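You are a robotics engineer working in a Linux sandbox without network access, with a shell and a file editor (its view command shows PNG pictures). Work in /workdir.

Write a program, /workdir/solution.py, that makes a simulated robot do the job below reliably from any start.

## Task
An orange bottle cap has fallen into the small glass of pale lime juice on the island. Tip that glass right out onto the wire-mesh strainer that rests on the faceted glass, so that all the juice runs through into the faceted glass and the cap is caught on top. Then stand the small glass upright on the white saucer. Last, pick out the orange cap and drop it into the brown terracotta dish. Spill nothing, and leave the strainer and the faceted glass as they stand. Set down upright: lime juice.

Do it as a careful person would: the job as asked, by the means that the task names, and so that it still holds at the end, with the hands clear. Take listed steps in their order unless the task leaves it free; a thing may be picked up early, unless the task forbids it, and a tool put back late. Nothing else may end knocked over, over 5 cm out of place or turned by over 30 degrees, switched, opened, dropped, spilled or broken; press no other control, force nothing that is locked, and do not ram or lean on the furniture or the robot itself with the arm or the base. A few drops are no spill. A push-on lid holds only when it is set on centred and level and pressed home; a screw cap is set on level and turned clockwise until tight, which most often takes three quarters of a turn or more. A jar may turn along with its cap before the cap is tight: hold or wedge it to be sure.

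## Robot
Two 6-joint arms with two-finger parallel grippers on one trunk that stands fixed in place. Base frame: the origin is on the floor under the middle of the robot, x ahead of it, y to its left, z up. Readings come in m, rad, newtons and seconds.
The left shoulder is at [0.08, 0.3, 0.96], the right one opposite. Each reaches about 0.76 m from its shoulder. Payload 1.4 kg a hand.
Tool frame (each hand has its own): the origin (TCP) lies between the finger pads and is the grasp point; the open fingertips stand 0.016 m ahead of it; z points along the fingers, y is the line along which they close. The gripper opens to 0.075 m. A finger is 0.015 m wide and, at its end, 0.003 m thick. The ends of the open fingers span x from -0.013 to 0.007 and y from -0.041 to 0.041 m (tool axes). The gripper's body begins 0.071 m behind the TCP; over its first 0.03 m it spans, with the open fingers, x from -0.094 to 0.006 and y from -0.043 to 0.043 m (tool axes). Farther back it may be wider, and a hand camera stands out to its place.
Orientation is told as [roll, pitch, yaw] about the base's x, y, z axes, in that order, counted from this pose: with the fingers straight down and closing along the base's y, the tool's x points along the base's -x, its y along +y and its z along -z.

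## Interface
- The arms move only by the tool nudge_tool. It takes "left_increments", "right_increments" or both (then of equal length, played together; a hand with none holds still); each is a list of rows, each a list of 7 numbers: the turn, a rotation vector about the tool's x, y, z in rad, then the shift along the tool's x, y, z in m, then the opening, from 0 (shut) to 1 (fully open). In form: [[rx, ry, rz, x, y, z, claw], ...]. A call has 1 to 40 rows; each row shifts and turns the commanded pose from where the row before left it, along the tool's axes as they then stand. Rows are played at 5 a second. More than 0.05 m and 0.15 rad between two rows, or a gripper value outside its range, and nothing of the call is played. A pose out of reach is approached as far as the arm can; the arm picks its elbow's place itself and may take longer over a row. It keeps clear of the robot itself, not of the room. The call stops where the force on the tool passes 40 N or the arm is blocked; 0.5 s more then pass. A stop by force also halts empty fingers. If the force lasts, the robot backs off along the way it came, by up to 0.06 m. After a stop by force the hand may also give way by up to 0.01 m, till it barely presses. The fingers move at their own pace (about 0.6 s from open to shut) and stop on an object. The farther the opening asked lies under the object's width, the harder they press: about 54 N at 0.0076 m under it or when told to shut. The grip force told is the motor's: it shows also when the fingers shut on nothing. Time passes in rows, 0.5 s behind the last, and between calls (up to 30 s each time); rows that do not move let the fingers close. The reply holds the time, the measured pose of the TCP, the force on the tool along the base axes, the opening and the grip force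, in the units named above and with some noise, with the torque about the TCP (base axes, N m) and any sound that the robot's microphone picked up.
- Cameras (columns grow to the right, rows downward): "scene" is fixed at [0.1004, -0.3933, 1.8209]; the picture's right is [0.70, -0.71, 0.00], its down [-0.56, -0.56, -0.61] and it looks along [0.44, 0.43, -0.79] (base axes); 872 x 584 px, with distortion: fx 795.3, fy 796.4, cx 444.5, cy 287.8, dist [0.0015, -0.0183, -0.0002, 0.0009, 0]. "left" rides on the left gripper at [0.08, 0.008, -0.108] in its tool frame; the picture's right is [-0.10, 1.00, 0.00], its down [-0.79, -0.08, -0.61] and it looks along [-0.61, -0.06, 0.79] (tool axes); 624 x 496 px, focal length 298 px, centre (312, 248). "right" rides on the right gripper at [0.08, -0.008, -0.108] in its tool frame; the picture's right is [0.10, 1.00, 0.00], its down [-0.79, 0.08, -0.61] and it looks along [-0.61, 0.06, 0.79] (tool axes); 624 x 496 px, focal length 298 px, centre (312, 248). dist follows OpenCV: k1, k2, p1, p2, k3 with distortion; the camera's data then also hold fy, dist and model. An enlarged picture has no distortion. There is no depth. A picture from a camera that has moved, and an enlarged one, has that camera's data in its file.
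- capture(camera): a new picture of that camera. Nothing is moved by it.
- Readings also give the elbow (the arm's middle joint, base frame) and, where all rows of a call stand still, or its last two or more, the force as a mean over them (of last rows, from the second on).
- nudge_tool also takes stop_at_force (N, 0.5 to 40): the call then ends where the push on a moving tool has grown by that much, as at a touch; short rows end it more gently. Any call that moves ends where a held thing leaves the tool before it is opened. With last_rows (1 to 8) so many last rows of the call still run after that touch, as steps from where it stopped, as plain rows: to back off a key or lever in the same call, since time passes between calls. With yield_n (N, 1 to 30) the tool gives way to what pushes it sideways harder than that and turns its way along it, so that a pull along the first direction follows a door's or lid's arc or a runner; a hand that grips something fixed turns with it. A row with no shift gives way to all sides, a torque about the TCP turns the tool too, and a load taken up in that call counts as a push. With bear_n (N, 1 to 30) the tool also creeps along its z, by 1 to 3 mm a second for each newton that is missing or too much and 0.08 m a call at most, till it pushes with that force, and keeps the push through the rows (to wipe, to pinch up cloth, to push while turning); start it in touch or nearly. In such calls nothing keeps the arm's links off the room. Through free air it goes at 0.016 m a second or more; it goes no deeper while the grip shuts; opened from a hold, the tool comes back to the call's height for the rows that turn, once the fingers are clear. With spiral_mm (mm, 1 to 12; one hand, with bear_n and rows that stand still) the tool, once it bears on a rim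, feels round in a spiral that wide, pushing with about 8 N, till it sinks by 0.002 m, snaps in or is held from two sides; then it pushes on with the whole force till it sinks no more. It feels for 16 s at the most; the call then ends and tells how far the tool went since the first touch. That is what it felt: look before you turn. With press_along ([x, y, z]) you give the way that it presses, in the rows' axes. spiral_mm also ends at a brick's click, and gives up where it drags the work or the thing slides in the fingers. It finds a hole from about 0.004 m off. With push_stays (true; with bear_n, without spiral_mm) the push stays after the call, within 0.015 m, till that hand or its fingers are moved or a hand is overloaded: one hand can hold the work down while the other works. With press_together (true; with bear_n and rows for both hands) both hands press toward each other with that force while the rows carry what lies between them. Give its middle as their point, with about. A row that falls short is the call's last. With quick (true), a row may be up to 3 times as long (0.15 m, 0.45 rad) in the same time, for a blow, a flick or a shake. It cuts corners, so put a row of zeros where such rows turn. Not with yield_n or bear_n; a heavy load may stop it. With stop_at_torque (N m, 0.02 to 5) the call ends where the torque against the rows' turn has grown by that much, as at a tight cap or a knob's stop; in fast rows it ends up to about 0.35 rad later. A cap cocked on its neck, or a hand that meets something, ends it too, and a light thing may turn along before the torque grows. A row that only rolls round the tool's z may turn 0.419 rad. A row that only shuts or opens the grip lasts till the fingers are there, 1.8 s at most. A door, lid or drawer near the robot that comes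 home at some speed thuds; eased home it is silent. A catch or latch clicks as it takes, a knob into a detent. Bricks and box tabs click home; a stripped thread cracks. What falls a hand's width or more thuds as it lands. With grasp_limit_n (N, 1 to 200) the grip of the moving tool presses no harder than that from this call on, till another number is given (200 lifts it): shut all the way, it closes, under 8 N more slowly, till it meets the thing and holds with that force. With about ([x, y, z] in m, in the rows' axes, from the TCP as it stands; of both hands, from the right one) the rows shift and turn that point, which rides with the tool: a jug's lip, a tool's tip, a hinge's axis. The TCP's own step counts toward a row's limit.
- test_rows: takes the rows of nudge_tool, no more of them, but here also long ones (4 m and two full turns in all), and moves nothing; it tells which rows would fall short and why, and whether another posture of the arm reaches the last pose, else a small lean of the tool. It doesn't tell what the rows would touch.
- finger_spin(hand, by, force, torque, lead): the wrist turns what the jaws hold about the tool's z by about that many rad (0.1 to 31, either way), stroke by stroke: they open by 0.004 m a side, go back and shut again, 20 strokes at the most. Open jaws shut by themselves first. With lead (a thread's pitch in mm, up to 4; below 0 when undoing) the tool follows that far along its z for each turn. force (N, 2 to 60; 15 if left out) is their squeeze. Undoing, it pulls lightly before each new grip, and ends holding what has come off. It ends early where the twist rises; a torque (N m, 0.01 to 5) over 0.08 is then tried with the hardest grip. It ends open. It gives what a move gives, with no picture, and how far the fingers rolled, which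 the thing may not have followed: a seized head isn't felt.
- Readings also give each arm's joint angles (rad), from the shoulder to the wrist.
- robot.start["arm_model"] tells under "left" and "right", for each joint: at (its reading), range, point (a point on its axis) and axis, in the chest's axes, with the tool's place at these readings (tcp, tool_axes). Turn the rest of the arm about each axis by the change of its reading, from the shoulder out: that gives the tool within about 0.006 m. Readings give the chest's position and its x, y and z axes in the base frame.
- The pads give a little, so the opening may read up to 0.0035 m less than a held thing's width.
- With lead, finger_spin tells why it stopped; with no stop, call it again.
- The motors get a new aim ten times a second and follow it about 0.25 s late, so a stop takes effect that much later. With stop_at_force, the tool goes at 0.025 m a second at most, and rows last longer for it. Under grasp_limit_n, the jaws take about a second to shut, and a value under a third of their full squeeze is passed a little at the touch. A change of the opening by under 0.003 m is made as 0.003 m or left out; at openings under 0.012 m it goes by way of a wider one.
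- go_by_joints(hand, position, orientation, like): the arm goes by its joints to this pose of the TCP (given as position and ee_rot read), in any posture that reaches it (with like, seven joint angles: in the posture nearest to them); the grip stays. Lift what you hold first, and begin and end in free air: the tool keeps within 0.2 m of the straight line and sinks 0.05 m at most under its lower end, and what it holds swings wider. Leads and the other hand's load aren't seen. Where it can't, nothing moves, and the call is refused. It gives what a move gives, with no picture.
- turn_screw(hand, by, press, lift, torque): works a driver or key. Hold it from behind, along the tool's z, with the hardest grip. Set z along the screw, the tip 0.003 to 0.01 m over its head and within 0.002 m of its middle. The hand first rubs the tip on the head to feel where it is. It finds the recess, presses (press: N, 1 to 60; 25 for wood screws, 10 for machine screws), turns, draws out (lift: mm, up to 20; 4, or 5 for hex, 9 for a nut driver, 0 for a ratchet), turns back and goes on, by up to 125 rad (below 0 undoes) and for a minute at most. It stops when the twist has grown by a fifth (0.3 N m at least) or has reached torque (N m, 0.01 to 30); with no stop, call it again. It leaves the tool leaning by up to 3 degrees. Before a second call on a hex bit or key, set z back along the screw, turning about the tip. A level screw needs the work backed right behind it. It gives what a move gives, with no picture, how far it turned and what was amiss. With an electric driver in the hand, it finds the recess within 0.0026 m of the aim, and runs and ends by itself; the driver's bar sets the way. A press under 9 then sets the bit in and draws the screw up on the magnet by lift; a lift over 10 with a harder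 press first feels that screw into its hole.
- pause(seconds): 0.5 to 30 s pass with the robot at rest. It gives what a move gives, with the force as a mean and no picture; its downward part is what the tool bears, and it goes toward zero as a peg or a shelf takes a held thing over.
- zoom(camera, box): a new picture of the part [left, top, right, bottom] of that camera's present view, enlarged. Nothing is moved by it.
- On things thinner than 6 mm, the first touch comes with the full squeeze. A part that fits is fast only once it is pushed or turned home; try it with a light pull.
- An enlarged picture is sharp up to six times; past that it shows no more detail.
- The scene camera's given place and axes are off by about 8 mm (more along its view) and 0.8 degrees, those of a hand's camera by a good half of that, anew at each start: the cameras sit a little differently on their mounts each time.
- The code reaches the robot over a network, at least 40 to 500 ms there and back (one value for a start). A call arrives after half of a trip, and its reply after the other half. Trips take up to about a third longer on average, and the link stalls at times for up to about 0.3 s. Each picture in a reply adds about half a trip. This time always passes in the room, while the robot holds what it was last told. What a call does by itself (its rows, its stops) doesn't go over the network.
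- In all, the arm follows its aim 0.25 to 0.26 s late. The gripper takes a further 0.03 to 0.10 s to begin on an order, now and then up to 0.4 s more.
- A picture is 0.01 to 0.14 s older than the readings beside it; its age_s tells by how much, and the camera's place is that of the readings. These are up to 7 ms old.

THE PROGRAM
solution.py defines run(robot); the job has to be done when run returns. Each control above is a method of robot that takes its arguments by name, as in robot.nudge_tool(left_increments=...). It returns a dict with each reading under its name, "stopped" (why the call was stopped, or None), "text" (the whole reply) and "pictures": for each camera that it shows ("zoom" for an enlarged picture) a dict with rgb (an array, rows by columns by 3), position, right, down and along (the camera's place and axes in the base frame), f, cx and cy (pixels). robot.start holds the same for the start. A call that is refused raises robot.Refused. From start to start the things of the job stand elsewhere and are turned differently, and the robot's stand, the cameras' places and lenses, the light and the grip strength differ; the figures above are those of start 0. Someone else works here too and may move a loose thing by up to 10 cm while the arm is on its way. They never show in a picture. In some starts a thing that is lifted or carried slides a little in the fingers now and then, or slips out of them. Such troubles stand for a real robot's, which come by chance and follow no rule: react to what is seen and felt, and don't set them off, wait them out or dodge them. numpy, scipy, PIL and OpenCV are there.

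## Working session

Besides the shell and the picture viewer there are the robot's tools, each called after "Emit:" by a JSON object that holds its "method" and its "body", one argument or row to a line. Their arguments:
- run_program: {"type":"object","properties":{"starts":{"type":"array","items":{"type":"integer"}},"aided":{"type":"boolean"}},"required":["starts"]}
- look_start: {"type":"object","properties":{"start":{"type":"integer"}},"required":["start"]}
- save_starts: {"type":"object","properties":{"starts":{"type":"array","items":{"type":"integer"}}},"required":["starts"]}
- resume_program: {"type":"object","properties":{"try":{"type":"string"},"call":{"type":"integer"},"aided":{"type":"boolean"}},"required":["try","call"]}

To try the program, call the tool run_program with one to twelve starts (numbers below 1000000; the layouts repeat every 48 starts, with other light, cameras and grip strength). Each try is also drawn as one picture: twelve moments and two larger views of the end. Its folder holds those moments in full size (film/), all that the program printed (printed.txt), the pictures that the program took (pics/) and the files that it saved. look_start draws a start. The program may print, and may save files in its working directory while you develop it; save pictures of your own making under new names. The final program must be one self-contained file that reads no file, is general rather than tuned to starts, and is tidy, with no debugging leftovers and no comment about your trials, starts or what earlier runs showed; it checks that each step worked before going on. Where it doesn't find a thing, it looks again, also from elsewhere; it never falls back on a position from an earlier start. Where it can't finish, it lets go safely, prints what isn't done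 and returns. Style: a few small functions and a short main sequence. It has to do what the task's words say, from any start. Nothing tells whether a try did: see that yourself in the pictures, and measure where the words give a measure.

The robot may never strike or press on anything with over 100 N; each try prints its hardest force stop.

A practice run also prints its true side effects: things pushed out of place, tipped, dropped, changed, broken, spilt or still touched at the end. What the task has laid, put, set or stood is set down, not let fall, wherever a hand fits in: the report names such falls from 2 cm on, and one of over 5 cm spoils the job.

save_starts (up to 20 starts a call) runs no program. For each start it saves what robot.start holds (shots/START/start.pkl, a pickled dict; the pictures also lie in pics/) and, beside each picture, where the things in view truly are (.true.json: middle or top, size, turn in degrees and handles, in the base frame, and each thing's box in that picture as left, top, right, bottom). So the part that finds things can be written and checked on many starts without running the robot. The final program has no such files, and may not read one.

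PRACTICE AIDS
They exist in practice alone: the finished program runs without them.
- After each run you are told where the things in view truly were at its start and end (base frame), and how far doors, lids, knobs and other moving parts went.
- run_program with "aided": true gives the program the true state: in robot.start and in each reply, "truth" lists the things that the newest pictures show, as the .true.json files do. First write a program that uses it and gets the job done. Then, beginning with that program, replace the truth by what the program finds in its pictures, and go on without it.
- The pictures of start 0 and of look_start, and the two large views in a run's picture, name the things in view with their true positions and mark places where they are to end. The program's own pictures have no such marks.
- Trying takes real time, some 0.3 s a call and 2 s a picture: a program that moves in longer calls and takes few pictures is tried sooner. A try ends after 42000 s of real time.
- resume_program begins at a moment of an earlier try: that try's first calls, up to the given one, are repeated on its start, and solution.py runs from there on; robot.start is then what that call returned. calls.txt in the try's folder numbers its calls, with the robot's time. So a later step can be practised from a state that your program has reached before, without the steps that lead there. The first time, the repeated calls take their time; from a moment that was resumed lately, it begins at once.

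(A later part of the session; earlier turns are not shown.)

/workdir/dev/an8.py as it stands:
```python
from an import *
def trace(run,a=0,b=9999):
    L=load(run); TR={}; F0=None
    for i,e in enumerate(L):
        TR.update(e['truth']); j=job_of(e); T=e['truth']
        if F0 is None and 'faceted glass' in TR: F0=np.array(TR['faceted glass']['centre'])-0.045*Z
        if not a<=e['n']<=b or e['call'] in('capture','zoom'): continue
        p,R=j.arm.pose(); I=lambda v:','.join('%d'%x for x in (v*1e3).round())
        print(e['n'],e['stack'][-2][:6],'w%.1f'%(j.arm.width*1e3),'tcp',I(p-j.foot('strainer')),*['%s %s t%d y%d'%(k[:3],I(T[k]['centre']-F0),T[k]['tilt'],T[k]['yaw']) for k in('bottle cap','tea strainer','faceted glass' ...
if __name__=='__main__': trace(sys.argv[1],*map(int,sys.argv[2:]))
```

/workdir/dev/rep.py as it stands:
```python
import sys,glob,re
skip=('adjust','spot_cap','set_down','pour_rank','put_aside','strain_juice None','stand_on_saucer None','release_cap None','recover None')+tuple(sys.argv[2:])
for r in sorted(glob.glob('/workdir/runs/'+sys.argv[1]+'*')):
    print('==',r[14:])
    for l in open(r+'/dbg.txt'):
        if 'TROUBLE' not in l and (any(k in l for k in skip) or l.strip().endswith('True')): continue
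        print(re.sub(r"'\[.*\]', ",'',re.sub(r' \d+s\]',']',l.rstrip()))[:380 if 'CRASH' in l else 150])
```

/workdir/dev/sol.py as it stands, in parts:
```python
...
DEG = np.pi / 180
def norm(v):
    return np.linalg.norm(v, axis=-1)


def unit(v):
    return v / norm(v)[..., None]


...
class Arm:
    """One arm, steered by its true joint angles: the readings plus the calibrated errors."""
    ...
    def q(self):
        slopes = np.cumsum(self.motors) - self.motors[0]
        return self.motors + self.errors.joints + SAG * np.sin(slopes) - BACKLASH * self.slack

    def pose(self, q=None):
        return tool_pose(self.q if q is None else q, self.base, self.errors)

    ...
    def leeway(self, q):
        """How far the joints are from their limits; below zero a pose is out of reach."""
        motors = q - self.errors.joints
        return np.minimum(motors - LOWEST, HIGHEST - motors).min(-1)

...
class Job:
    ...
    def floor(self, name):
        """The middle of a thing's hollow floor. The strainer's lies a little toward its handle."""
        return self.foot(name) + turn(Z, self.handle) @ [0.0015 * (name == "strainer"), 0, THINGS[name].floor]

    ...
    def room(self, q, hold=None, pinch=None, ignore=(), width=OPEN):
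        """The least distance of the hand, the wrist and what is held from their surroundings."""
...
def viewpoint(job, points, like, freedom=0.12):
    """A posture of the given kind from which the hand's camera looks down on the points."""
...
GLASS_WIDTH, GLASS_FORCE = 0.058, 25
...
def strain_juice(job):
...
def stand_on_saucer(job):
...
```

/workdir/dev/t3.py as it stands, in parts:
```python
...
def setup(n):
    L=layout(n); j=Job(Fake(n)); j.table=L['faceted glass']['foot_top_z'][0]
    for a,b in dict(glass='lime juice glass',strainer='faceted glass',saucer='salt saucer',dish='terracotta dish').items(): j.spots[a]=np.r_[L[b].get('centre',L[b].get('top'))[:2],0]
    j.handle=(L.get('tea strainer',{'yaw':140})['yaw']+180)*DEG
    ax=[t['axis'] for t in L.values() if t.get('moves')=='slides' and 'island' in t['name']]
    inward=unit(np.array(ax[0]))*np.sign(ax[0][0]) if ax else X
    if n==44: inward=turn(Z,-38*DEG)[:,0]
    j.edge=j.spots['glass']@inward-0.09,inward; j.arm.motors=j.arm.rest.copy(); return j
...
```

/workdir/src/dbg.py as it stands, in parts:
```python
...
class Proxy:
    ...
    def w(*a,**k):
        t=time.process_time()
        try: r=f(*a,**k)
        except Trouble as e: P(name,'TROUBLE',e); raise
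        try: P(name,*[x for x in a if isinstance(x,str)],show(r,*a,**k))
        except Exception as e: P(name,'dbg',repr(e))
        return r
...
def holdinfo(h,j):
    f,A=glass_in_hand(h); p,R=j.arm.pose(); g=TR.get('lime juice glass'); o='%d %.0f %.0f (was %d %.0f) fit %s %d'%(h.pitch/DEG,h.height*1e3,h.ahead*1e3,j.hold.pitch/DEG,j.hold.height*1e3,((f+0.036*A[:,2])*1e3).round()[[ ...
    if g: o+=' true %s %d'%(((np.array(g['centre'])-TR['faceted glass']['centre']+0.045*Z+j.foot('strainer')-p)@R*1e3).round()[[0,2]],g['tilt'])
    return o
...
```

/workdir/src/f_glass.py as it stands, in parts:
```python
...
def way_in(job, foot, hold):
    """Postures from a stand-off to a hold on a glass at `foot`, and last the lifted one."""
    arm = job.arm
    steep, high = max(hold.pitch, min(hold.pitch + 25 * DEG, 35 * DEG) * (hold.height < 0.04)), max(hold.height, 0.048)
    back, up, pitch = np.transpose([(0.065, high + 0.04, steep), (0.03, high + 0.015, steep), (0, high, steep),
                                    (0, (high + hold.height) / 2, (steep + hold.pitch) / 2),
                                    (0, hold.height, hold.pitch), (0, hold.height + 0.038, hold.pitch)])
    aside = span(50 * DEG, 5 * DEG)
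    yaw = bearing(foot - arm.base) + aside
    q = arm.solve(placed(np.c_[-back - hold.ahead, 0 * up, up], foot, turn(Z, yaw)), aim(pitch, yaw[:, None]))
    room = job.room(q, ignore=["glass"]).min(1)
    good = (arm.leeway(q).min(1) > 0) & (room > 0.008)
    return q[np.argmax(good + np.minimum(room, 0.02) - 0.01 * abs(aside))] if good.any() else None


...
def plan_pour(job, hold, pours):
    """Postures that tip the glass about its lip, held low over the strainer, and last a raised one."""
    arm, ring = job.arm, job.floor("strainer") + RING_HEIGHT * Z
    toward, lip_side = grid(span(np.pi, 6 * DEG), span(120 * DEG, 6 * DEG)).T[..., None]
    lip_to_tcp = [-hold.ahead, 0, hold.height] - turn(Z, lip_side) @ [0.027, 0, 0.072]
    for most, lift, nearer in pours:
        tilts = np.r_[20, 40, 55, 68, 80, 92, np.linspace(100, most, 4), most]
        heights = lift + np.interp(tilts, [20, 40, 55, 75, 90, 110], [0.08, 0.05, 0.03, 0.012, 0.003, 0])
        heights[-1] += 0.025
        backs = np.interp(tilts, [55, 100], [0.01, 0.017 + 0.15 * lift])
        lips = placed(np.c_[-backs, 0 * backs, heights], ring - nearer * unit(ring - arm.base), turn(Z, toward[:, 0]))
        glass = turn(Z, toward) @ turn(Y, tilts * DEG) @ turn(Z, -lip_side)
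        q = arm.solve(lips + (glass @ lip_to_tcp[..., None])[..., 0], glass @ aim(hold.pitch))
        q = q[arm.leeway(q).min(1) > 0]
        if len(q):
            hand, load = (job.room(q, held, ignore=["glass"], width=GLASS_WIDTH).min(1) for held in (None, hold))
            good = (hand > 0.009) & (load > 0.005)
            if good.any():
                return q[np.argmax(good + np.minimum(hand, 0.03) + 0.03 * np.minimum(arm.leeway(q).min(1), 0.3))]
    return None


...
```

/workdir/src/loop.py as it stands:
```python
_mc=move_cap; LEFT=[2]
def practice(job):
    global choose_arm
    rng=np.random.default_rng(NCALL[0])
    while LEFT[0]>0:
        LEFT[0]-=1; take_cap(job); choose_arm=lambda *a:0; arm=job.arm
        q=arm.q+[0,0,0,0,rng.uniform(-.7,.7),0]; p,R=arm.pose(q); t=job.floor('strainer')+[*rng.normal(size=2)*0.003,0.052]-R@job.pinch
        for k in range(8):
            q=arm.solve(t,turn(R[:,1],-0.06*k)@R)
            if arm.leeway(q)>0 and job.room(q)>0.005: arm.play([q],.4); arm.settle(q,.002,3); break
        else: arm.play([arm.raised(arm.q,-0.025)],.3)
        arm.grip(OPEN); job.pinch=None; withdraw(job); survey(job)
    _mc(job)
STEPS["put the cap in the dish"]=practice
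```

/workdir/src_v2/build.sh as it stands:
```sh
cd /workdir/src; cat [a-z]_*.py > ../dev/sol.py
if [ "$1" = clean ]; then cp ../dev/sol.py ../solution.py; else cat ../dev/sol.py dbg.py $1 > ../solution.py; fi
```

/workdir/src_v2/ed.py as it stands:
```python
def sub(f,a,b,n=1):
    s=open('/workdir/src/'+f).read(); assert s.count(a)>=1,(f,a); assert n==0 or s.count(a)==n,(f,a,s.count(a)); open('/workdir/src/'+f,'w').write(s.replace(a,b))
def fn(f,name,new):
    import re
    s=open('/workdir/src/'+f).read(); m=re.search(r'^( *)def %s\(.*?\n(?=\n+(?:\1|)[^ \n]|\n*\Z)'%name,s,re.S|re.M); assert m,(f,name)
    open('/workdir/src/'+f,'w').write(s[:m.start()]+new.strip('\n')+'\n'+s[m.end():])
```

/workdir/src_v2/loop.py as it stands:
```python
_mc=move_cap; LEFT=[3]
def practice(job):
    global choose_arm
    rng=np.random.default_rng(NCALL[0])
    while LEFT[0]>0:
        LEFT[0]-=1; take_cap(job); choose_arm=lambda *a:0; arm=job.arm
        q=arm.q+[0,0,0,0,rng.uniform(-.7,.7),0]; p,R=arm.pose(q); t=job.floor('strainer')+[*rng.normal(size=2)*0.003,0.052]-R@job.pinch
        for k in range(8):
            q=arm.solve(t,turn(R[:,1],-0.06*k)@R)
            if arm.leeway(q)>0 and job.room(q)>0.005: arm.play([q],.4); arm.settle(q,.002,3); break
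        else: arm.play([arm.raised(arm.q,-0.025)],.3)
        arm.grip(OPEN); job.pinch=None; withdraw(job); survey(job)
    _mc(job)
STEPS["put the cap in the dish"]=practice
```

```bash
cd /workdir/src; python3 - <<'E'
from ed import *
sub('dbg.py',"np.arccos(R[2]@A[:,2])/DEG))","np.arccos(R[2]@A[:,2])/DEG)")
E
echo 'python3 -c "import runpy; runpy.run_path(\"../solution.py\")" && echo built' >> build.sh; sh build.sh loop.py; rm -rf ../runs/024_start28; python3 -m pyflakes ../dev/sol.py 2>&1 | head
cd ../dev; cat > dry.py <<'E'
# dry run of the motion logic with perfect arms and no pictures
from t3 import *
import sol,traceback
def one(n):
    j=setup(n); t=time.time(); log=[]
    def play(s,w,speed=1):
        if j.hold and speed==0.35 and len(w)==2: log.append('/'.join('%d'%((s.pose(q)[0][2]-j.table-j.hold.height)*1e3) for q in [s.q,*w]))
        s.motors=s.motors+w[-1]-s.q
    Arm.play=play; sol.calibrate=lambda j:setattr(j.arm,'motors',j.arm.rest.copy()); sol.cap_near=lambda *a:1
    k=[0]
    def gauge(j): k[0]+=1; return j.hold._replace(height=j.hold.height+0.01*(k[0]==1))
    sol.gauge_hold=gauge
    def grip(s,o,f=0): s.opening=o; s.width=o or (0.057 if f==GLASS_FORCE else 0.023)
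    Arm.grip=grip
    try:
        strain_juice(j); log.append('poured')
        try: stand_on_saucer(j)
        except Trouble as e: log.append(str(e))
        for j.arm in j.arms.values():
            for side in (1,-1):
                g=j.floor('strainer'); q=viewpoint(j,[g],(0,0.4,1.1,0.7,0.4*side,-1.6*side),0.4); p,R=j.arm.pose(q); d=p+R@[0.08,0,-0.108]-g
                log.append('[%d %d° %d]'%(norm(d)*1e3,np.arcsin(unit(d)[2])/DEG,np.arccos(-unit(d)@R@[-.61,0,.79])/DEG))
    except Trouble as e: log.append('TROUBLE '+str(e))
    return '%d '%n+' '.join(log)+' %.0fs'%(time.time()-t)
if __name__=='__main__':
    with Pool(2) as p: print(*p.map(one,[*map(int,sys.argv[1:])] or range(48)),sep="\n")
E
OMP_NUM_THREADS=1 python3 dry.py 0 2 9 12 15 24 26 28 36 43 44 46
```

```text
built
python3.13: No module named pyflakes
0 38/118/123 113/113/123 123/123/107 poured 28/28/37 38/38/43 [235 64° 28] [288 66° 31] [248 81° 35] [288 66° 31] 3s
2 38/118/123 113/113/128 128/128/107 poured 27/27/37 38/38/43 [276 54° 23] [236 59° 33] [275 59° 21] [282 58° 32] 5s
9 38/118/123 113/153/163 123/123/107 poured 28/28/37 38/38/43 [275 51° 26] [244 55° 31] [272 64° 29] [250 76° 20] 3s
12 38/118/123 113/113/122 123/123/107 poured 27/27/37 38/38/44 [235 76° 33] [244 61° 19] [235 59° 29] [288 59° 32] 3s
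15 37/37/37 38/118/123 113/113/123 124/124/107 poured 27/27/37 38/38/43 [285 74° 32] [285 66° 35] [234 66° 32] [246 70° 30] 3s
24 38/118/128 118/118/135 135/135/108 poured 27/27/37 38/38/44 [303 59° 18] [303 62° 38] [302 51° 15] [247 57° 24] 5s
26 38/118/123 113/113/128 129/129/108 poured 27/27/37 38/38/43 [272 64° 25] [284 67° 37] [266 45° 26] [384 50° 23] 3s
28 38/118/128 118/118/128 128/128/108 poured 27/27/37 38/38/43 [305 57° 14] [252 56° 27] [286 53° 16] [244 58° 32] 6s
36 38/118/123 113/113/123 123/123/107 poured 28/28/37 37/37/43 [305 62° 35] [234 64° 28] [253 72° 36] [254 80° 25] 3s
43 38/118/128 118/118/135 135/135/107 poured 27/27/37 38/38/43 [285 52° 29] [252 54° 36] [292 54° 21] [254 57° 27] 5s
44 38/118/123 113/113/123 123/123/108 poured 27/27/37 37/37/43 [274 56° 31] [263 50° 20] [258 67° 34] [279 69° 34] 3s
46 38/118/123 113/153/123 123/123/108 poured 27/27/38 38/38/38 38/38/38 the glass cannot be taken in a suitable hold [227 67° 32] [242 67° 30] [209 67° 34] [250 64° 35] 4s
```

```bash
cd /workdir/src; python3 - <<'E'
from ed import *
sub('f_glass.py','(0, hold.height + 0.038, hold.pitch)])','(0.007, hold.height + 0.038, hold.pitch)])')
E
sh build.sh loop.py; cd ../dev; OMP_NUM_THREADS=1 python3 dry.py | grep -i "trouble\|cannot\|reach\|no " ; echo done
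```

```text
built
32 38/118/123 TROUBLE there is no clear way for the arm 2s
done
```

```bash
cd /workdir/dev; cat > t10.py <<'E'
from dry import *
_t=sol.travel
def t(j,g):
    if j.hold: print(j.arm.q,g,j.hold,'room',j.room(j.arm.q,j.hold,width=.057),j.room(g,j.hold,width=.057))
    return _t(j,g)
sol.travel=t
print(one(32))
E
python3 t10.py
```

```text
[ 0.14  0.11  2.34 -0.7  -0.   -0.  ] [0.88 0.62 0.88 1.06 1.   1.11] Hold(pitch=0.17453292519943295, height=0.033, ahead=0.004) room 0.031381699243471714 0.02336819173339164
[0.88 0.62 0.88 1.06 1.   1.11] [ 0.24  0.43  1.2   0.71 -0.9  -0.87] Hold(pitch=0.17453292519943295, height=0.043000000000000003, ahead=0.004) room 0.013957304936328605 0.02341315866454294
32 38/118/123 TROUBLE there is no clear way for the arm 2s
```

```bash
cd /workdir/src; python3 - <<'E'
from ed import *
sub('f_glass.py','''                return q[np.argmax(good + np.minimum(hand, 0.03) + 0.03 * np.minimum(arm.leeway(q).min(1), 0.3))]
''','''                ease = 0.03 * np.minimum(arm.leeway(q).min(1), 0.3) - 0.003 * norm(q[:, 0] - arm.q)
                return q[np.argmax(good + np.minimum(hand, 0.03) + ease)]
''')
E
sh build.sh loop.py; cd ../dev; python3 dry.py 32
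```

```text
built
32 38/118/123 113/113/123 123/123/108 poured 27/27/38 38/38/43 [226 77° 31] [260 68° 35] [274 66° 21] [296 64° 34] 3s
```

Emit:
{"method": "run_program", "body": {
  "starts": [28,36,44,24,43,12,9,46],
  "aided": true
}}

```text
start 28: the program ran to its end; ended at 582 s after 347 calls; force stops 0; side effects: none; picture: runs/025_start28/film.png
truly, at the start (base frame, m): lime juice glass middle [0.567, -0.148, 0.959], turned -87.0 degrees; faceted glass middle [0.663, 0.021, 0.968], turned 28.0 degrees; salt saucer top [0.7, -0.274, 0.929], turned 0.0 degrees; terracotta dish middle [0.58, 0.177, 0.942], turned -142.0 degrees; saucer middle [0.7, -0.274, 0.933], turned 0.0 degrees; right island unit drawer middle [0.754, -0.519, 0.786], slid to 0.0 (shut 0.0, open 0.475); tea strainer middle [0.622, 0.047, 1.014], turned -32.0 degrees; left middle island unit door middle [0.518, 0.194, 0.515], turned to 0.0 degrees (shut 0.0, open 108.0); right middle island unit door middle [0.533, -0.094, 0.515], turned to 0.0 degrees (shut 0.0, open 108.0)
truly, at the end (base frame, m): lime juice glass middle [0.705, -0.273, 0.965], turned -100.0 degrees; faceted glass middle [0.663, 0.021, 0.968], turned 28.0 degrees; salt saucer top [0.7, -0.274, 0.929], turned 0.0 degrees; bottle cap middle [0.57, 0.176, 0.94], turned -177.0 degrees; terracotta dish middle [0.58, 0.177, 0.942], turned -142.0 degrees
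truly, parts that move: right island unit drawer slides from 0 (shut) to 475 (open) mm: 0 at the start, 0 to 0 on the way, 0 at the end; left middle island unit door turns from 0 (shut) to 108 (open) degrees: 0 at the start, 0 to 0 on the way, 0 at the end; right middle island unit door turns from 0 (shut) to 108 (open) degrees: 0 at the start, 0 to 0 on the way, 0 at the end
Trouble: the fingers missed the cap.
Trouble: the fingers missed the cap.

start 36: the program ran to its end; ended at 389 s after 221 calls; force stops 0; side effects: none; picture: runs/025_start36/film.png
truly, at the start (base frame, m): lime juice glass middle [0.441, -0.3, 0.965], turned -96.0 degrees; faceted glass middle [0.45, -0.129, 0.974], turned 40.0 degrees; salt saucer top [0.627, -0.266, 0.936], turned -84.0 degrees; bottle cap middle [0.441, -0.3, 0.947], turned -96.0 degrees; terracotta dish middle [0.545, 0.025, 0.949], turned 58.0 degrees; tea strainer middle [0.404, -0.112, 1.021], turned -20.0 degrees; saucer middle [0.627, -0.266, 0.939], turned -84.0 degrees
truly, at the end (base frame, m): lime juice glass middle [0.626, -0.265, 0.972], turned -90.0 degrees; faceted glass middle [0.45, -0.129, 0.974], turned 40.0 degrees; bottle cap middle [0.535, 0.022, 0.952], turned -155.0 degrees; terracotta dish middle [0.545, 0.025, 0.949], turned 58.0 degrees
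truly, parts that move: right middle island unit door turns from 0 (shut) to 108 (open) degrees: 0 at the start, 0 to 0 on the way, 0 at the end; right island unit drawer slides from 0 (shut) to 475 (open) mm: 0 at the start, 0 to 0 on the way, 0 at the end

start 44: the program ran to its end; ended at 440 s after 231 calls; force stops 0; side effects: none; picture: runs/025_start44/film.png
truly, at the start (base frame, m): lime juice glass middle [0.44, -0.337, 0.953], turned -128.0 degrees; faceted glass middle [0.588, -0.159, 0.962], turned -164.0 degrees; salt saucer top [0.493, -0.538, 0.923], turned -100.0 degrees; bottle cap middle [0.439, -0.337, 0.935], turned -128.0 degrees; terracotta dish middle [0.749, 0.053, 0.937], turned 40.0 degrees; saucer middle [0.493, -0.538, 0.927], turned -100.0 degrees; right island unit drawer middle [0.336, -0.739, 0.78], slid to 0.0 (shut 0.0, open 0.475); lime half middle [0.487, -0.826, 0.948], turned -128.0 degrees
truly, at the end (base frame, m): lime juice glass middle [0.493, -0.539, 0.959], turned -131.0 degrees; faceted glass middle [0.588, -0.159, 0.962], turned -164.0 degrees; salt saucer top [0.493, -0.538, 0.923], turned -100.0 degrees; bottle cap middle [0.738, 0.057, 0.939], turned -180.0 degrees; terracotta dish middle [0.749, 0.053, 0.937], turned 40.0 degrees; saucer middle [0.493, -0.538, 0.927], turned -100.0 degrees
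truly, parts that move: right island unit drawer slides from 0 (shut) to 475 (open) mm: 0 at the start, 0 to 0 on the way, 0 at the end; right middle island unit door turns from 0 (shut) to 108 (open) degrees: 0 at the start, 0 to 0 on the way, 0 at the end; top left island unit drawer slides from 0 (shut) to 475 (open) mm: 0 at the start, 0 to 0 on the way, 0 at the end

start 24: the program ran to its end; ended at 575 s after 275 calls; force stops 0; side effects: none; picture: runs/025_start24/film.png
truly, at the start (base frame, m): lime juice glass middle [0.544, -0.176, 0.954], turned -89.0 degrees; faceted glass middle [0.664, 0.045, 0.963], turned 104.0 degrees; salt saucer top [0.692, -0.155, 0.924], turned 165.0 degrees; bottle cap middle [0.544, -0.176, 0.936], turned -89.0 degrees; terracotta dish middle [0.544, 0.293, 0.938], turned 169.0 degrees; saucer middle [0.692, -0.155, 0.928], turned 165.0 degrees; left middle island unit door middle [0.51, 0.168, 0.511], turned to 0.0 degrees (shut 0.0, open 108.0)
truly, at the end (base frame, m): lime juice glass middle [0.692, -0.155, 0.96], turned -87.0 degrees; faceted glass middle [0.648, 0.05, 0.963], turned 93.0 degrees; bottle cap middle [0.545, 0.3, 0.936], turned 109.0 degrees; terracotta dish middle [0.544, 0.294, 0.938], turned 169.0 degrees
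truly, parts that move: left middle island unit door turns from 0 (shut) to 108 (open) degrees: 0 at the start, 0 to 0 on the way, 0 at the end; right middle island unit door turns from 0 (shut) to 108 (open) degrees: 0 at the start, 0 to 0 on the way, 0 at the end; top left island unit drawer slides from 0 (shut) to 475 (open) mm: 0 at the start, 0 to 0 on the way, 0 at the end
Trouble: the fingers missed the cap.
Trouble: the cap is no longer in the fingers.

start 43: the program ran to its end; ended at 592 s after 338 calls; force stops 0; side effects: none; picture: runs/025_start43/film.png
truly, at the start (base frame, m): lime juice glass middle [0.556, -0.198, 0.953], turned -89.0 degrees; faceted glass middle [0.68, 0.01, 0.962], turned 156.0 degrees; salt saucer top [0.713, -0.307, 0.923], turned -141.0 degrees; bottle cap middle [0.556, -0.198, 0.934], turned -89.0 degrees; terracotta dish middle [0.534, 0.312, 0.936], turned 52.0 degrees; saucer middle [0.713, -0.307, 0.927], turned -141.0 degrees; tea strainer middle [0.685, -0.038, 1.008], turned 96.0 degrees; right middle island unit door middle [0.524, -0.143, 0.509], turned to 0.0 degrees (shut 0.0, open 108.0); right island unit drawer middle [0.73, -0.575, 0.78], slid to 0.0 (shut 0.0, open 0.475)
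truly, at the end (base frame, m): lime juice glass middle [0.71, -0.306, 0.959], turned -105.0 degrees; faceted glass middle [0.681, 0.009, 0.962], turned 158.0 degrees; salt saucer top [0.713, -0.307, 0.923], turned -141.0 degrees; bottle cap middle [0.546, 0.298, 0.934], turned 149.0 degrees; terracotta dish middle [0.534, 0.312, 0.936], turned 52.0 degrees
truly, parts that move: right middle island unit door turns from 0 (shut) to 108 (open) degrees: 0 at the start, 0 to 0 on the way, 0 at the end; right island unit drawer slides from 0 (shut) to 475 (open) mm: 0 at the start, 0 to 0 on the way, 0 at the end; top left island unit drawer slides from 0 (shut) to 475 (open) mm: 0 at the start, 0 to 0 on the way, 0 at the end
Trouble: stopped in row 2 (right hand): the held thing left the tool; the commanded pose is now the measured one.
Trouble: the fingers missed the cap.
Trouble: the fingers missed the cap.

start 12: the program ran to its end; ended at 461 s after 276 calls; force stops 0; side effects: none; picture: runs/025_start12/film.png
truly, at the start (base frame, m): lime juice glass middle [0.437, -0.125, 0.954], turned -96.0 degrees; faceted glass middle [0.447, 0.203, 0.963], turned 16.0 degrees; salt saucer top [0.626, -0.055, 0.924], turned -115.0 degrees; bottle cap middle [0.437, -0.125, 0.936], turned -96.0 degrees; terracotta dish middle [0.6, 0.169, 0.937], turned -67.0 degrees; tea strainer middle [0.412, 0.237, 1.009], turned -44.0 degrees; right island unit drawer middle [0.563, -0.521, 0.781], slid to 0.0 (shut 0.0, open 0.475)
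truly, at the end (base frame, m): lime juice glass middle [0.623, -0.057, 0.96], turned -98.0 degrees; faceted glass middle [0.447, 0.203, 0.963], turned 16.0 degrees; bottle cap middle [0.605, 0.169, 0.936], turned 135.0 degrees; terracotta dish middle [0.6, 0.169, 0.937], turned -67.0 degrees; tea strainer middle [0.414, 0.236, 1.009], turned -44.0 degrees
truly, parts that move: right island unit drawer slides from 0 (shut) to 475 (open) mm: 0 at the start, 0 to 0 on the way, 0 at the end; right middle island unit door turns from 0 (shut) to 108 (open) degrees: 0 at the start, 0 to 0 on the way, 0 at the end

start 9: the program ran to its end; ended at 550 s after 304 calls; force stops 0; side effects: none; picture: runs/025_start9/film.png
truly, at the start (base frame, m): lime juice glass middle [0.532, -0.257, 0.957], turned -90.0 degrees; faceted glass middle [0.564, -0.164, 0.966], turned -82.0 degrees; salt saucer top [0.702, -0.33, 0.927], turned 92.0 degrees; bottle cap middle [0.532, -0.257, 0.938], turned -90.0 degrees; terracotta dish middle [0.633, 0.253, 0.94], turned 30.0 degrees; tea strainer middle [0.603, -0.134, 1.012], turned -143.0 degrees; saucer middle [0.702, -0.33, 0.931], turned 92.0 degrees; right middle island unit door middle [0.5, -0.201, 0.513], turned to 0.0 degrees (shut 0.0, open 108.0)
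truly, at the end (base frame, m): lime juice glass middle [0.705, -0.33, 0.963], turned -105.0 degrees; faceted glass middle [0.564, -0.164, 0.966], turned -82.0 degrees; salt saucer top [0.702, -0.33, 0.927], turned 92.0 degrees; bottle cap middle [0.652, 0.252, 0.942], turned 15.0 degrees; terracotta dish middle [0.633, 0.253, 0.94], turned 30.0 degrees
truly, parts that move: right middle island unit door turns from 0 (shut) to 108 (open) degrees: 0 at the start, 0 to 0 on the way, 0 at the end
Trouble: the fingers slid up the glass.

start 46: the program ran to its end; ended at 151 s after 101 calls; force stops 0; side effects: none; picture: runs/025_start46/film.png
truly, at the start (base frame, m): lime juice glass middle [0.62, -0.208, 0.955], turned -86.0 degrees; faceted glass middle [0.575, -0.027, 0.964], turned -104.0 degrees; salt saucer top [0.781, -0.248, 0.925], turned -155.0 degrees; terracotta dish middle [0.645, 0.327, 0.938], turned 87.0 degrees; tea strainer middle [0.621, -0.014, 1.01], turned -164.0 degrees; saucer middle [0.781, -0.248, 0.929], turned -155.0 degrees; right middle island unit door middle [0.584, -0.155, 0.511], turned to 0.0 degrees (shut 0.0, open 108.0); left middle island unit door middle [0.562, 0.132, 0.511], turned to 0.0 degrees (shut 0.0, open 108.0); top left island unit drawer middle [0.727, 0.582, 0.781], slid to 0.0 (shut 0.0, open 0.475)
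truly, at the end (base frame, m): lime juice glass middle [0.62, -0.208, 0.955], turned -86.0 degrees; faceted glass middle [0.575, -0.027, 0.964], turned -104.0 degrees; salt saucer top [0.781, -0.248, 0.925], turned -155.0 degrees; terracotta dish middle [0.645, 0.327, 0.938], turned 87.0 degrees
truly, parts that move: right middle island unit door turns from 0 (shut) to 108 (open) degrees: 0 at the start, 0 to 0 on the way, 0 at the end; left middle island unit door turns from 0 (shut) to 108 (open) degrees: 0 at the start, 0 to 0 on the way, 0 at the end; top left island unit drawer slides from 0 (shut) to 475 (open) mm: 0 at the start, 0 to 0 on the way, 0 at the end
Trouble: the glass cannot be taken in a suitable hold.
Trouble: the glass cannot be taken in a suitable hold.
Trouble: the glass cannot be taken in a suitable hold.
Trouble: the glass cannot be taken in a suitable hold.
Trouble: the glass cannot be taken in a suitable hold.
Trouble: the glass cannot be taken in a suitable hold.
Trouble: the glass cannot be taken in a suitable hold.
Trouble: the glass cannot be taken in a suitable hold.
Not done: strain the juice; stand the glass on the saucer; put the cap in the dish.
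```

```bash
cd /workdir/dev; ls ../runs | tail -8 | tr '\n' ' '; R=$(ls ../runs | tail -1 | cut -c1-3); python3 rep.py $R REPLY search "take_glass (" calibrate | grep -v "stand_on\|strain_j" | cut -c1-125 | awk '{k=$1" "$2} k!=p{if(l)print l} {l=$0;p=k} END{print l}'
```

```text
025_start12 025_start24 025_start28 025_start36 025_start43 025_start44 025_start46 025_start9 == 025_start12
[54] gauge_hold 8 29 -0 (was 10 33) fit [-7. -2.] 40 true [-0. -2.] 40
[63] gauge_hold 8 29 0 (was 8 29) fit [-7. -1.] 39 true [-1. -2.] 39
[134] measure_cap at [ 3.6  3.1 74.5] axis 57 el 85 true [ 3.  2. 73.] axis 61 tilt 180
[134] plan_pinch right margin 2.2 w 38.3 held [ 7.6 -0.  15.8] pitch 41 tilt 0 skew 89
[183] measure_cap at [ 2.6  2.8 73.7] axis 179 el 88 true [ 3.  2. 73.] axis 61 tilt 180
[183] plan_pinch left margin 3.8 w 38.6 held [ 3.3  0.  14.5] pitch 65 tilt 0 skew 89
[197] take_cap 0.0315
[214] measure_cap at [ 4.7  2.4 74.2] axis 26 el 86 true [ 5.  2. 73.] axis 69 tilt 180
[214] plan_pinch left margin 3.8 w 38.5 held [ 4.7 -0.  15.1] pitch 55 tilt 1 skew 89
[229] take_cap 0.0314
[250] measure_cap at [ 1.8  3.5 74. ] axis 57 el 87 true [ 3.  3. 73.] axis 87 tilt 180
[250] plan_pinch left margin 3.0 w 38.7 held [ 4.5 -0.  16. ] pitch 60 tilt 0 skew 89
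[259] take_cap 0.0315
== 025_start24
[45] still_there strainer False
[57] gauge_hold 4 33 3 (was 5 33) fit [-3.  3.] 40 true [-3.  1.] 40
[123] measure_cap at [ 2.9 -3.2 77.1] axis 140 el 0 true [ 3. -3. 77.] axis 138 tilt 90
[123] plan_pinch right margin 2.0 w 31.8 held [11.5  0.  18.6] pitch 25 tilt -2 skew 2
[135] take_cap TROUBLE the fingers missed the cap
[159] measure_cap at [ 4.2 -5.  77.1] axis 133 el 0 true [ 5. -5. 77.] axis 134 tilt 90
[159] plan_pinch right margin 1.3 w 39.8 held [12.6 -0.  15.4] pitch 26 tilt -2 skew 6
[174] take_cap 0.0232
[197] measure_cap at [-13.1   3.9  80.9] axis 158 el 41 true [-13.   3.  81.] axis 81 tilt 134
[197] plan_pinch right margin 0.8 w 50.3 held [ 8.5 -0.  -4.2] pitch 19 tilt -2 skew 38
[212] take_cap 0.0
[218] release_cap TROUBLE the cap is no longer in the fingers
[245] measure_cap at [ 4.7  1.6 74.1] axis 15 el 86 true [ 5.  2. 73.] axis 6 tilt 180
[245] plan_pinch right margin 0.5 w 37.0 held [ 9.4 -0.  13.4] pitch 28 tilt 0 skew 89
[258] take_cap 0.0307
== 025_start28
[59] gauge_hold 2 30 3 (was 5 33) fit [-6.  3.] 40 true [-5.  3.] 40
[132] measure_cap at [ 1.5 -6.3 79.1] axis 112 el 42 true [ 1. -6. 80.] axis 48 tilt 134
[132] plan_pinch right margin -1.0 w 51.5 held [10.4  0.  -9.2] pitch 10 tilt 6 skew 36
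[172] measure_cap at [ 1.6 -4.3 80.4] axis 133 el 51 true [ 1. -6. 80.] axis 48 tilt 134
[172] plan_pinch left margin 2.1 w 38.4 held [ 7.9 -0.  13.2] pitch 27 tilt 0 skew 89
[189] take_cap 0.031
[208] measure_cap at [ 2.2 -1.9 73.3] axis 76 el 89 true [ 3. -1. 73.] axis 36 tilt 180
[208] plan_pinch left margin 0.1 w 38.0 held [ 9.  -0.  17.6] pitch 32 tilt 0 skew 89
[223] take_cap 0.031
[245] measure_cap at [ 4.1 -2.9 73.3] axis 151 el 89 true [ 4. -2. 73.] axis 81 tilt 180
[245] plan_pinch left margin 0.2 w 38.5 held [ 9.3  0.  16.2] pitch 31 tilt -2 skew 87
[258] take_cap TROUBLE the fingers missed the cap
[278] measure_cap at [ 5.6 -1.5 73.2] axis 87 el 89 true [ 5. -1. 73.] axis 82 tilt 180
[278] plan_pinch left margin 0.8 w 37.2 held [ 9.2  0.  13.9] pitch 30 tilt 0 skew 89
[294] take_cap TROUBLE the fingers missed the cap
[316] measure_cap at [ 6.9 -1.2 73.2] axis 134 el 89 true [ 7. -1. 73.] axis 82 tilt 180
[316] plan_pinch left margin 0.9 w 37.1 held [ 9.1 -0.  14.8] pitch 30 tilt 0 skew 89
[333] take_cap 0.0307
== 025_start36
[48] gauge_hold 11 31 1 (was 10 33) fit [-5. -0.] 37 true [-4.  0.] 38
[57] gauge_hold 11 31 1 (was 11 31) fit [-5. -0.] 38 true [-4. -1.] 40
[89] still_there glass False
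[136] measure_cap at [-5.2  5.8 78.3] axis 174 el 6 true [-5.  6. 78.] axis 171 tilt 95
[136] plan_pinch right margin 3.4 w 39.7 held [ 6.3  0.  15. ] pitch 69 tilt 7 skew 89
[149] take_cap 0.0302
[167] measure_cap at [ 2.5  5.1 77.2] axis 150 el 1 true [ 2.  5. 77.] axis 151 tilt 90
[167] plan_pinch right margin 5.7 w 36.3 held [ 5.5 -0.  18.2] pitch 55 tilt 0 skew 0
[175] take_cap 0.0231
[193] measure_cap at [ 2.9  6.8 77. ] axis 146 el 0 true [ 2.  6. 78.] axis 146 tilt 90
[193] plan_pinch right margin 6.2 w 36.1 held [-4.4 -0.  17.7] pitch 74 tilt 0 skew 0
[205] take_cap 0.0231
== 025_start43
[41] take_glass TROUBLE stopped in row 2 (right hand): the held thing left the tool; the commanded pose is now the measured o
[68] gauge_hold 3 33 -1 (was 5 33) fit [-3. -1.] 40 true [-1.  0.] 40
[78] gauge_hold 3 33 -1 (was 3 33) fit [-3. -1.] 39 true [-1.  0.] 39
[108] still_there glass False
[157] measure_cap at [ 6.5 -1.7 77.6] axis 95 el 2 true [ 7. -1. 77.] axis 97 tilt 90
[157] plan_pinch right margin 2.9 w 33.7 held [11.9  0.  14.4] pitch 23 tilt -2 skew 0
[173] take_cap 0.0232
[195] measure_cap at [-2.8  4.6 77.1] axis 94 el 0 true [-2.  5. 77.] axis 93 tilt 90
[195] plan_pinch right margin 1.3 w 34.0 held [13.2  0.  14.3] pitch 25 tilt 1 skew 2
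[210] take_cap 0.0231
[234] measure_cap at [-0.   2.4 77.3] axis 90 el 1 true [ 0.  4. 77.] axis 92 tilt 90
[234] plan_pinch right margin 1.8 w 33.2 held [11.5  0.  18. ] pitch 25 tilt 2 skew 5
[249] take_cap TROUBLE the fingers missed the cap
[272] measure_cap at [-8.2  8.  76.9] axis 110 el 0 true [-8.  8. 77.] axis 109 tilt 90
[272] plan_pinch right margin 2.2 w 43.7 held [12.5 -0.  -6.7] pitch 21 tilt 0 skew 0
[286] take_cap TROUBLE the fingers missed the cap
[305] measure_cap at [ 6.8  6.  77.3] axis 126 el 1 true [ 6.  7. 77.] axis 124 tilt 90
[305] plan_pinch right margin 3.6 w 32.0 held [10.2 -0.  18.2] pitch 26 tilt 1 skew 0
[319] take_cap 0.0234
== 025_start44
[52] gauge_hold 12 36 3 (was 10 33) fit [-1.  3.] 37 true [-2.  2.] 38
[86] still_there glass False
[132] measure_cap at [-2.2 -8.5 77.1] axis 130 el 0 true [-2. -8. 78.] axis 131 tilt 90
[132] plan_pinch right margin 4.0 w 36.3 held [ 8.4 -0.  18. ] pitch 59 tilt -5 skew 6
[146] take_cap 0.0228
[166] measure_cap at [-4.7 -5.7 77.1] axis 125 el 0 true [-4. -5. 77.] axis 126 tilt 90
[166] plan_pinch right margin 5.2 w 34.4 held [ 9.8 -0.  15. ] pitch 57 tilt 0 skew 0
[177] take_cap 0.0233
[200] measure_cap at [-2.1  2.  77. ] axis 133 el 0 true [-2.  2. 78.] axis 132 tilt 90
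[200] plan_pinch right margin 4.4 w 37.1 held [10.5  0.  14.8] pitch 54 tilt 0 skew 0
[215] take_cap 0.0233
== 025_start46
== 025_start9
[48] take_glass TROUBLE the fingers slid up the glass
[76] gauge_hold 13 37 3 (was 10 33) fit [0. 3.] 37 true [1. 4.] 38
[85] gauge_hold 12 37 3 (was 13 37) fit [-0.  3.] 40 true [-0.  4.] 40
[153] measure_cap at [ 6.4  2.9 76.3] axis 55 el 0 true [ 6.  3. 77.] axis 56 tilt 90
[153] plan_pinch right margin 4.3 w 35.9 held [10.2  0.  17. ] pitch 46 tilt 0 skew 0
[196] measure_cap at [ 5.3  2.2 77. ] axis 55 el 0 true [ 6.  3. 77.] axis 56 tilt 90
[196] plan_pinch left margin 2.6 w 30.9 held [12.2  0.  14.1] pitch 25 tilt 0 skew 1
[210] take_cap 0.0234
[236] measure_cap at [-4.2  0.7 77.3] axis 62 el 1 true [-4.  1. 77.] axis 63 tilt 90
[236] plan_pinch left margin 1.9 w 33.8 held [12.5 -0.  17.4] pitch 26 tilt 0 skew 1
[249] take_cap 0.0234
[276] measure_cap at [-5.   5.3 77.4] axis 66 el 1 true [-5.  6. 77.] axis 66 tilt 90
[276] plan_pinch left margin 1.7 w 31.2 held [12.9  0.  16.2] pitch 26 tilt 0 skew 2
[290] take_cap 0.0228
```

```bash
cd /workdir/dev; grep -h calibrate ../runs/025_start46/dbg.txt ../runs/017_start46/dbg.txt | cut -c1-260; python3 an8.py 025_start24 126 136 | cut -c1-130;  python3 an8.py 025_start24 166 174| cut -c1-130; python3 an8.py 025_start24 204 214| cut -c1-130; echo;  python3 an8.py 025_start43 243 250| cut -c1-130; python3 an8.py 025_start43 280 287| cut -c1-130
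```

```text
[27 58s] calibrate ('right', '[  6.8  -0.   19.  -32.5  33.5  -7.5  -6.5  -5.8   0.    5.2   1.1  -0.   -3.7  -7.    4.3   8.1  -1.   -4.    4.2   0.   -1.9]', '0.9132 edge 0.092 4 hdl 15')
[26 54s] calibrate [] ('right', '[ 10.7   5.8  10.7 -20.3  40.7  -6.2  -3.  -10.3   0.1   5.3   1.7  -0.3  -1.6  -8.8   5.9  10.5   1.5  -4.4   1.1   3.1  -3.8]', '0.9138 edge 0.094 4 hdl 15') 9.1s
126 take_c w31.6 tcp -10,-16,146 bot 3,-3,77 t90 y48 tea -35,-33,92 t14 y45 fac 0,0,45 t0 y104
127 follow w31.6 tcp -10,-14,124 bot 3,-3,77 t90 y48 tea -35,-33,92 t14 y45 fac 0,0,45 t0 y104
128 settle w31.6 tcp -8,-14,118 bot 3,-3,77 t90 y48 tea -35,-33,92 t14 y45 fac 0,0,45 t0 y104
129 settle w31.6 tcp -7,-10,120 bot 3,-3,77 t90 y48 tea -35,-33,92 t14 y45 fac 0,0,45 t0 y104
130 settle w31.6 tcp -8,-13,113 bot 3,-3,77 t90 y48 tea -35,-33,92 t14 y45 fac 0,0,45 t0 y104
131 settle w31.6 tcp -8,-13,117 bot 3,-3,77 t90 y48 tea -35,-33,92 t14 y45 fac 0,0,45 t0 y104
132 settle w31.6 tcp -8,-12,119 bot 3,-3,77 t90 y48 tea -35,-33,92 t14 y45 fac 0,0,45 t0 y104
133 follow w31.6 tcp -6,-13,106 bot 3,-3,77 t90 y48 tea -35,-33,92 t14 y45 fac 0,0,45 t0 y104
134 lower w31.6 tcp -5,-12,107 bot 3,-3,77 t90 y48 tea -35,-33,92 t14 y45 fac 0,0,45 t0 y104
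135 take_c w0.0 tcp -5,-12,105 bot 5,-5,77 t90 y44 tea -34,-34,92 t14 y44 fac 0,0,45 t0 y104
136 attemp w0.0 tcp -5,-12,105 bot 5,-5,77 t90 y44 tea -34,-34,92 t14 y44 fac 0,0,45 t0 y104
166 settle w39.4 tcp -7,-8,119 bot 5,-5,77 t90 y44 tea -34,-34,92 t14 y44 fac 0,0,45 t0 y104
167 settle w39.4 tcp -7,-7,119 bot 5,-5,77 t90 y44 tea -34,-34,92 t14 y44 fac 0,0,45 t0 y104
168 settle w39.4 tcp -8,-7,119 bot 5,-5,77 t90 y44 tea -34,-34,92 t14 y44 fac 0,0,45 t0 y104
169 follow w39.4 tcp -4,-5,95 bot 5,-5,78 t90 y45 tea -34,-34,92 t14 y44 fac 0,0,45 t0 y104
170 settle w39.4 tcp -4,-6,96 bot 5,-5,78 t90 y45 tea -34,-34,92 t14 y44 fac 0,0,45 t0 y104
171 settle w39.4 tcp -5,-6,96 bot 4,-5,78 t90 y45 tea -35,-34,92 t14 y44 fac 0,0,45 t0 y104
172 take_c w23.2 tcp -8,-8,97 bot 0,-3,77 t90 y40 tea -37,-33,92 t14 y45 fac 0,0,45 t0 y104
173 take_c w23.2 tcp -6,-8,105 bot 2,-3,85 t91 y41 tea -37,-33,92 t14 y45 fac 0,0,45 t0 y104
174 take_c w23.2 tcp -12,-10,160 bot -2,-6,140 t91 y50 tea -37,-33,92 t14 y45 fac 0,0,45 t0 y104
204 settle w49.9 tcp -15,11,108 bot -13,3,81 t134 y171 tea -32,-37,92 t14 y53 fac 0,0,45 t0 y104
205 settle w49.9 tcp -16,11,112 bot -13,3,81 t134 y171 tea -32,-37,92 t14 y53 fac 0,0,45 t0 y104
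206 settle w49.9 tcp -15,11,111 bot -13,3,81 t134 y171 tea -32,-37,92 t14 y53 fac 0,0,45 t0 y104
207 follow w49.9 tcp -15,11,91 bot -13,3,81 t134 y172 tea -32,-37,92 t14 y53 fac 0,0,45 t0 y104
208 settle w49.9 tcp -14,12,84 bot -7,-5,81 t84 y-101 tea -32,-37,94 t22 y57 fac 0,0,45 t0 y104
209 settle w49.9 tcp -13,11,90 bot -4,-7,79 t100 y-125 tea -32,-38,92 t14 y53 fac 0,0,45 t0 y104
210 take_c w35.3 tcp -14,14,90 bot -10,3,84 t121 y-169 tea -32,-34,93 t16 y49 fac 5,-2,46 t1 y101
211 take_c w35.0 tcp -17,8,95 bot -13,-4,86 t119 y-165 tea -36,-41,93 t17 y48 fac 1,-6,47 t5 y101
212 take_c w0.0 tcp -19,6,173 bot -11,7,73 t180 y96 tea -47,-24,92 t14 y44 fac -16,5,45 t0 y93
213 travel w0.0 tcp -102,177,258 bot -11,7,73 t180 y96 tea -47,-24,92 t14 y44 fac -16,5,45 t0 y93
214 settle w0.0 tcp -129,243,129 bot -11,7,73 t180 y96 tea -47,-24,92 t14 y44 fac -16,5,45 t0 y93

243 settle w33.1 tcp -13,-1,121 bot 0,4,77 t90 y-178 tea 0,-46,91 t14 y95 fac 0,0,45 t0 y156
244 settle w33.1 tcp -12,-1,116 bot 0,4,77 t90 y-178 tea 0,-46,91 t14 y95 fac 0,0,45 t0 y156
245 settle w33.1 tcp -14,0,126 bot 0,4,77 t90 y-178 tea 0,-46,91 t14 y95 fac 0,0,45 t0 y156
246 follow w33.1 tcp -10,1,97 bot -9,3,77 t90 y-178 tea -1,-46,91 t14 y94 fac 0,0,45 t0 y156
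247 settle w33.1 tcp -10,2,94 bot -9,2,78 t91 y107 tea -1,-47,92 t16 y93 fac 0,0,45 t0 y156
248 settle w33.0 tcp -12,1,94 bot -8,2,77 t91 y163 tea -1,-47,92 t15 y93 fac 0,0,45 t0 y156
249 take_c w0.0 tcp -9,0,104 bot -8,9,77 t90 y-161 tea 0,-42,91 t14 y94 fac 0,0,45 t0 y156
250 attemp w0.0 tcp -9,0,104 bot -8,9,77 t90 y-161 tea 0,-42,91 t14 y94 fac 0,0,45 t0 y156
280 settle w43.8 tcp -1,17,111 bot -8,8,77 t90 y-161 tea 0,-42,91 t14 y94 fac 0,0,45 t0 y156
281 settle w43.8 tcp -1,18,107 bot -8,8,77 t90 y-161 tea 0,-42,91 t14 y94 fac 0,0,45 t0 y156
282 settle w43.8 tcp -2,18,107 bot -8,8,77 t90 y-161 tea 0,-42,91 t14 y94 fac 0,0,45 t0 y156
283 settle w43.8 tcp -2,18,121 bot -8,8,77 t90 y-161 tea 0,-42,91 t14 y94 fac 0,0,45 t0 y156
284 follow w43.8 tcp 3,20,100 bot -4,9,77 t90 y-160 tea 4,-41,91 t14 y95 fac 0,0,45 t0 y156
285 lower w43.8 tcp 5,20,101 bot -3,9,77 t90 y-160 tea 5,-41,91 t14 y95 fac 0,0,45 t0 y156
286 take_c w0.0 tcp 4,20,103 bot 4,4,77 t90 y-144 tea 13,-42,91 t14 y106 fac 1,-1,45 t0 y158
287 attemp w0.0 tcp 4,20,103 bot 4,4,77 t90 y-144 tea 13,-42,91 t14 y106 fac 1,-1,45 t0 y158
```

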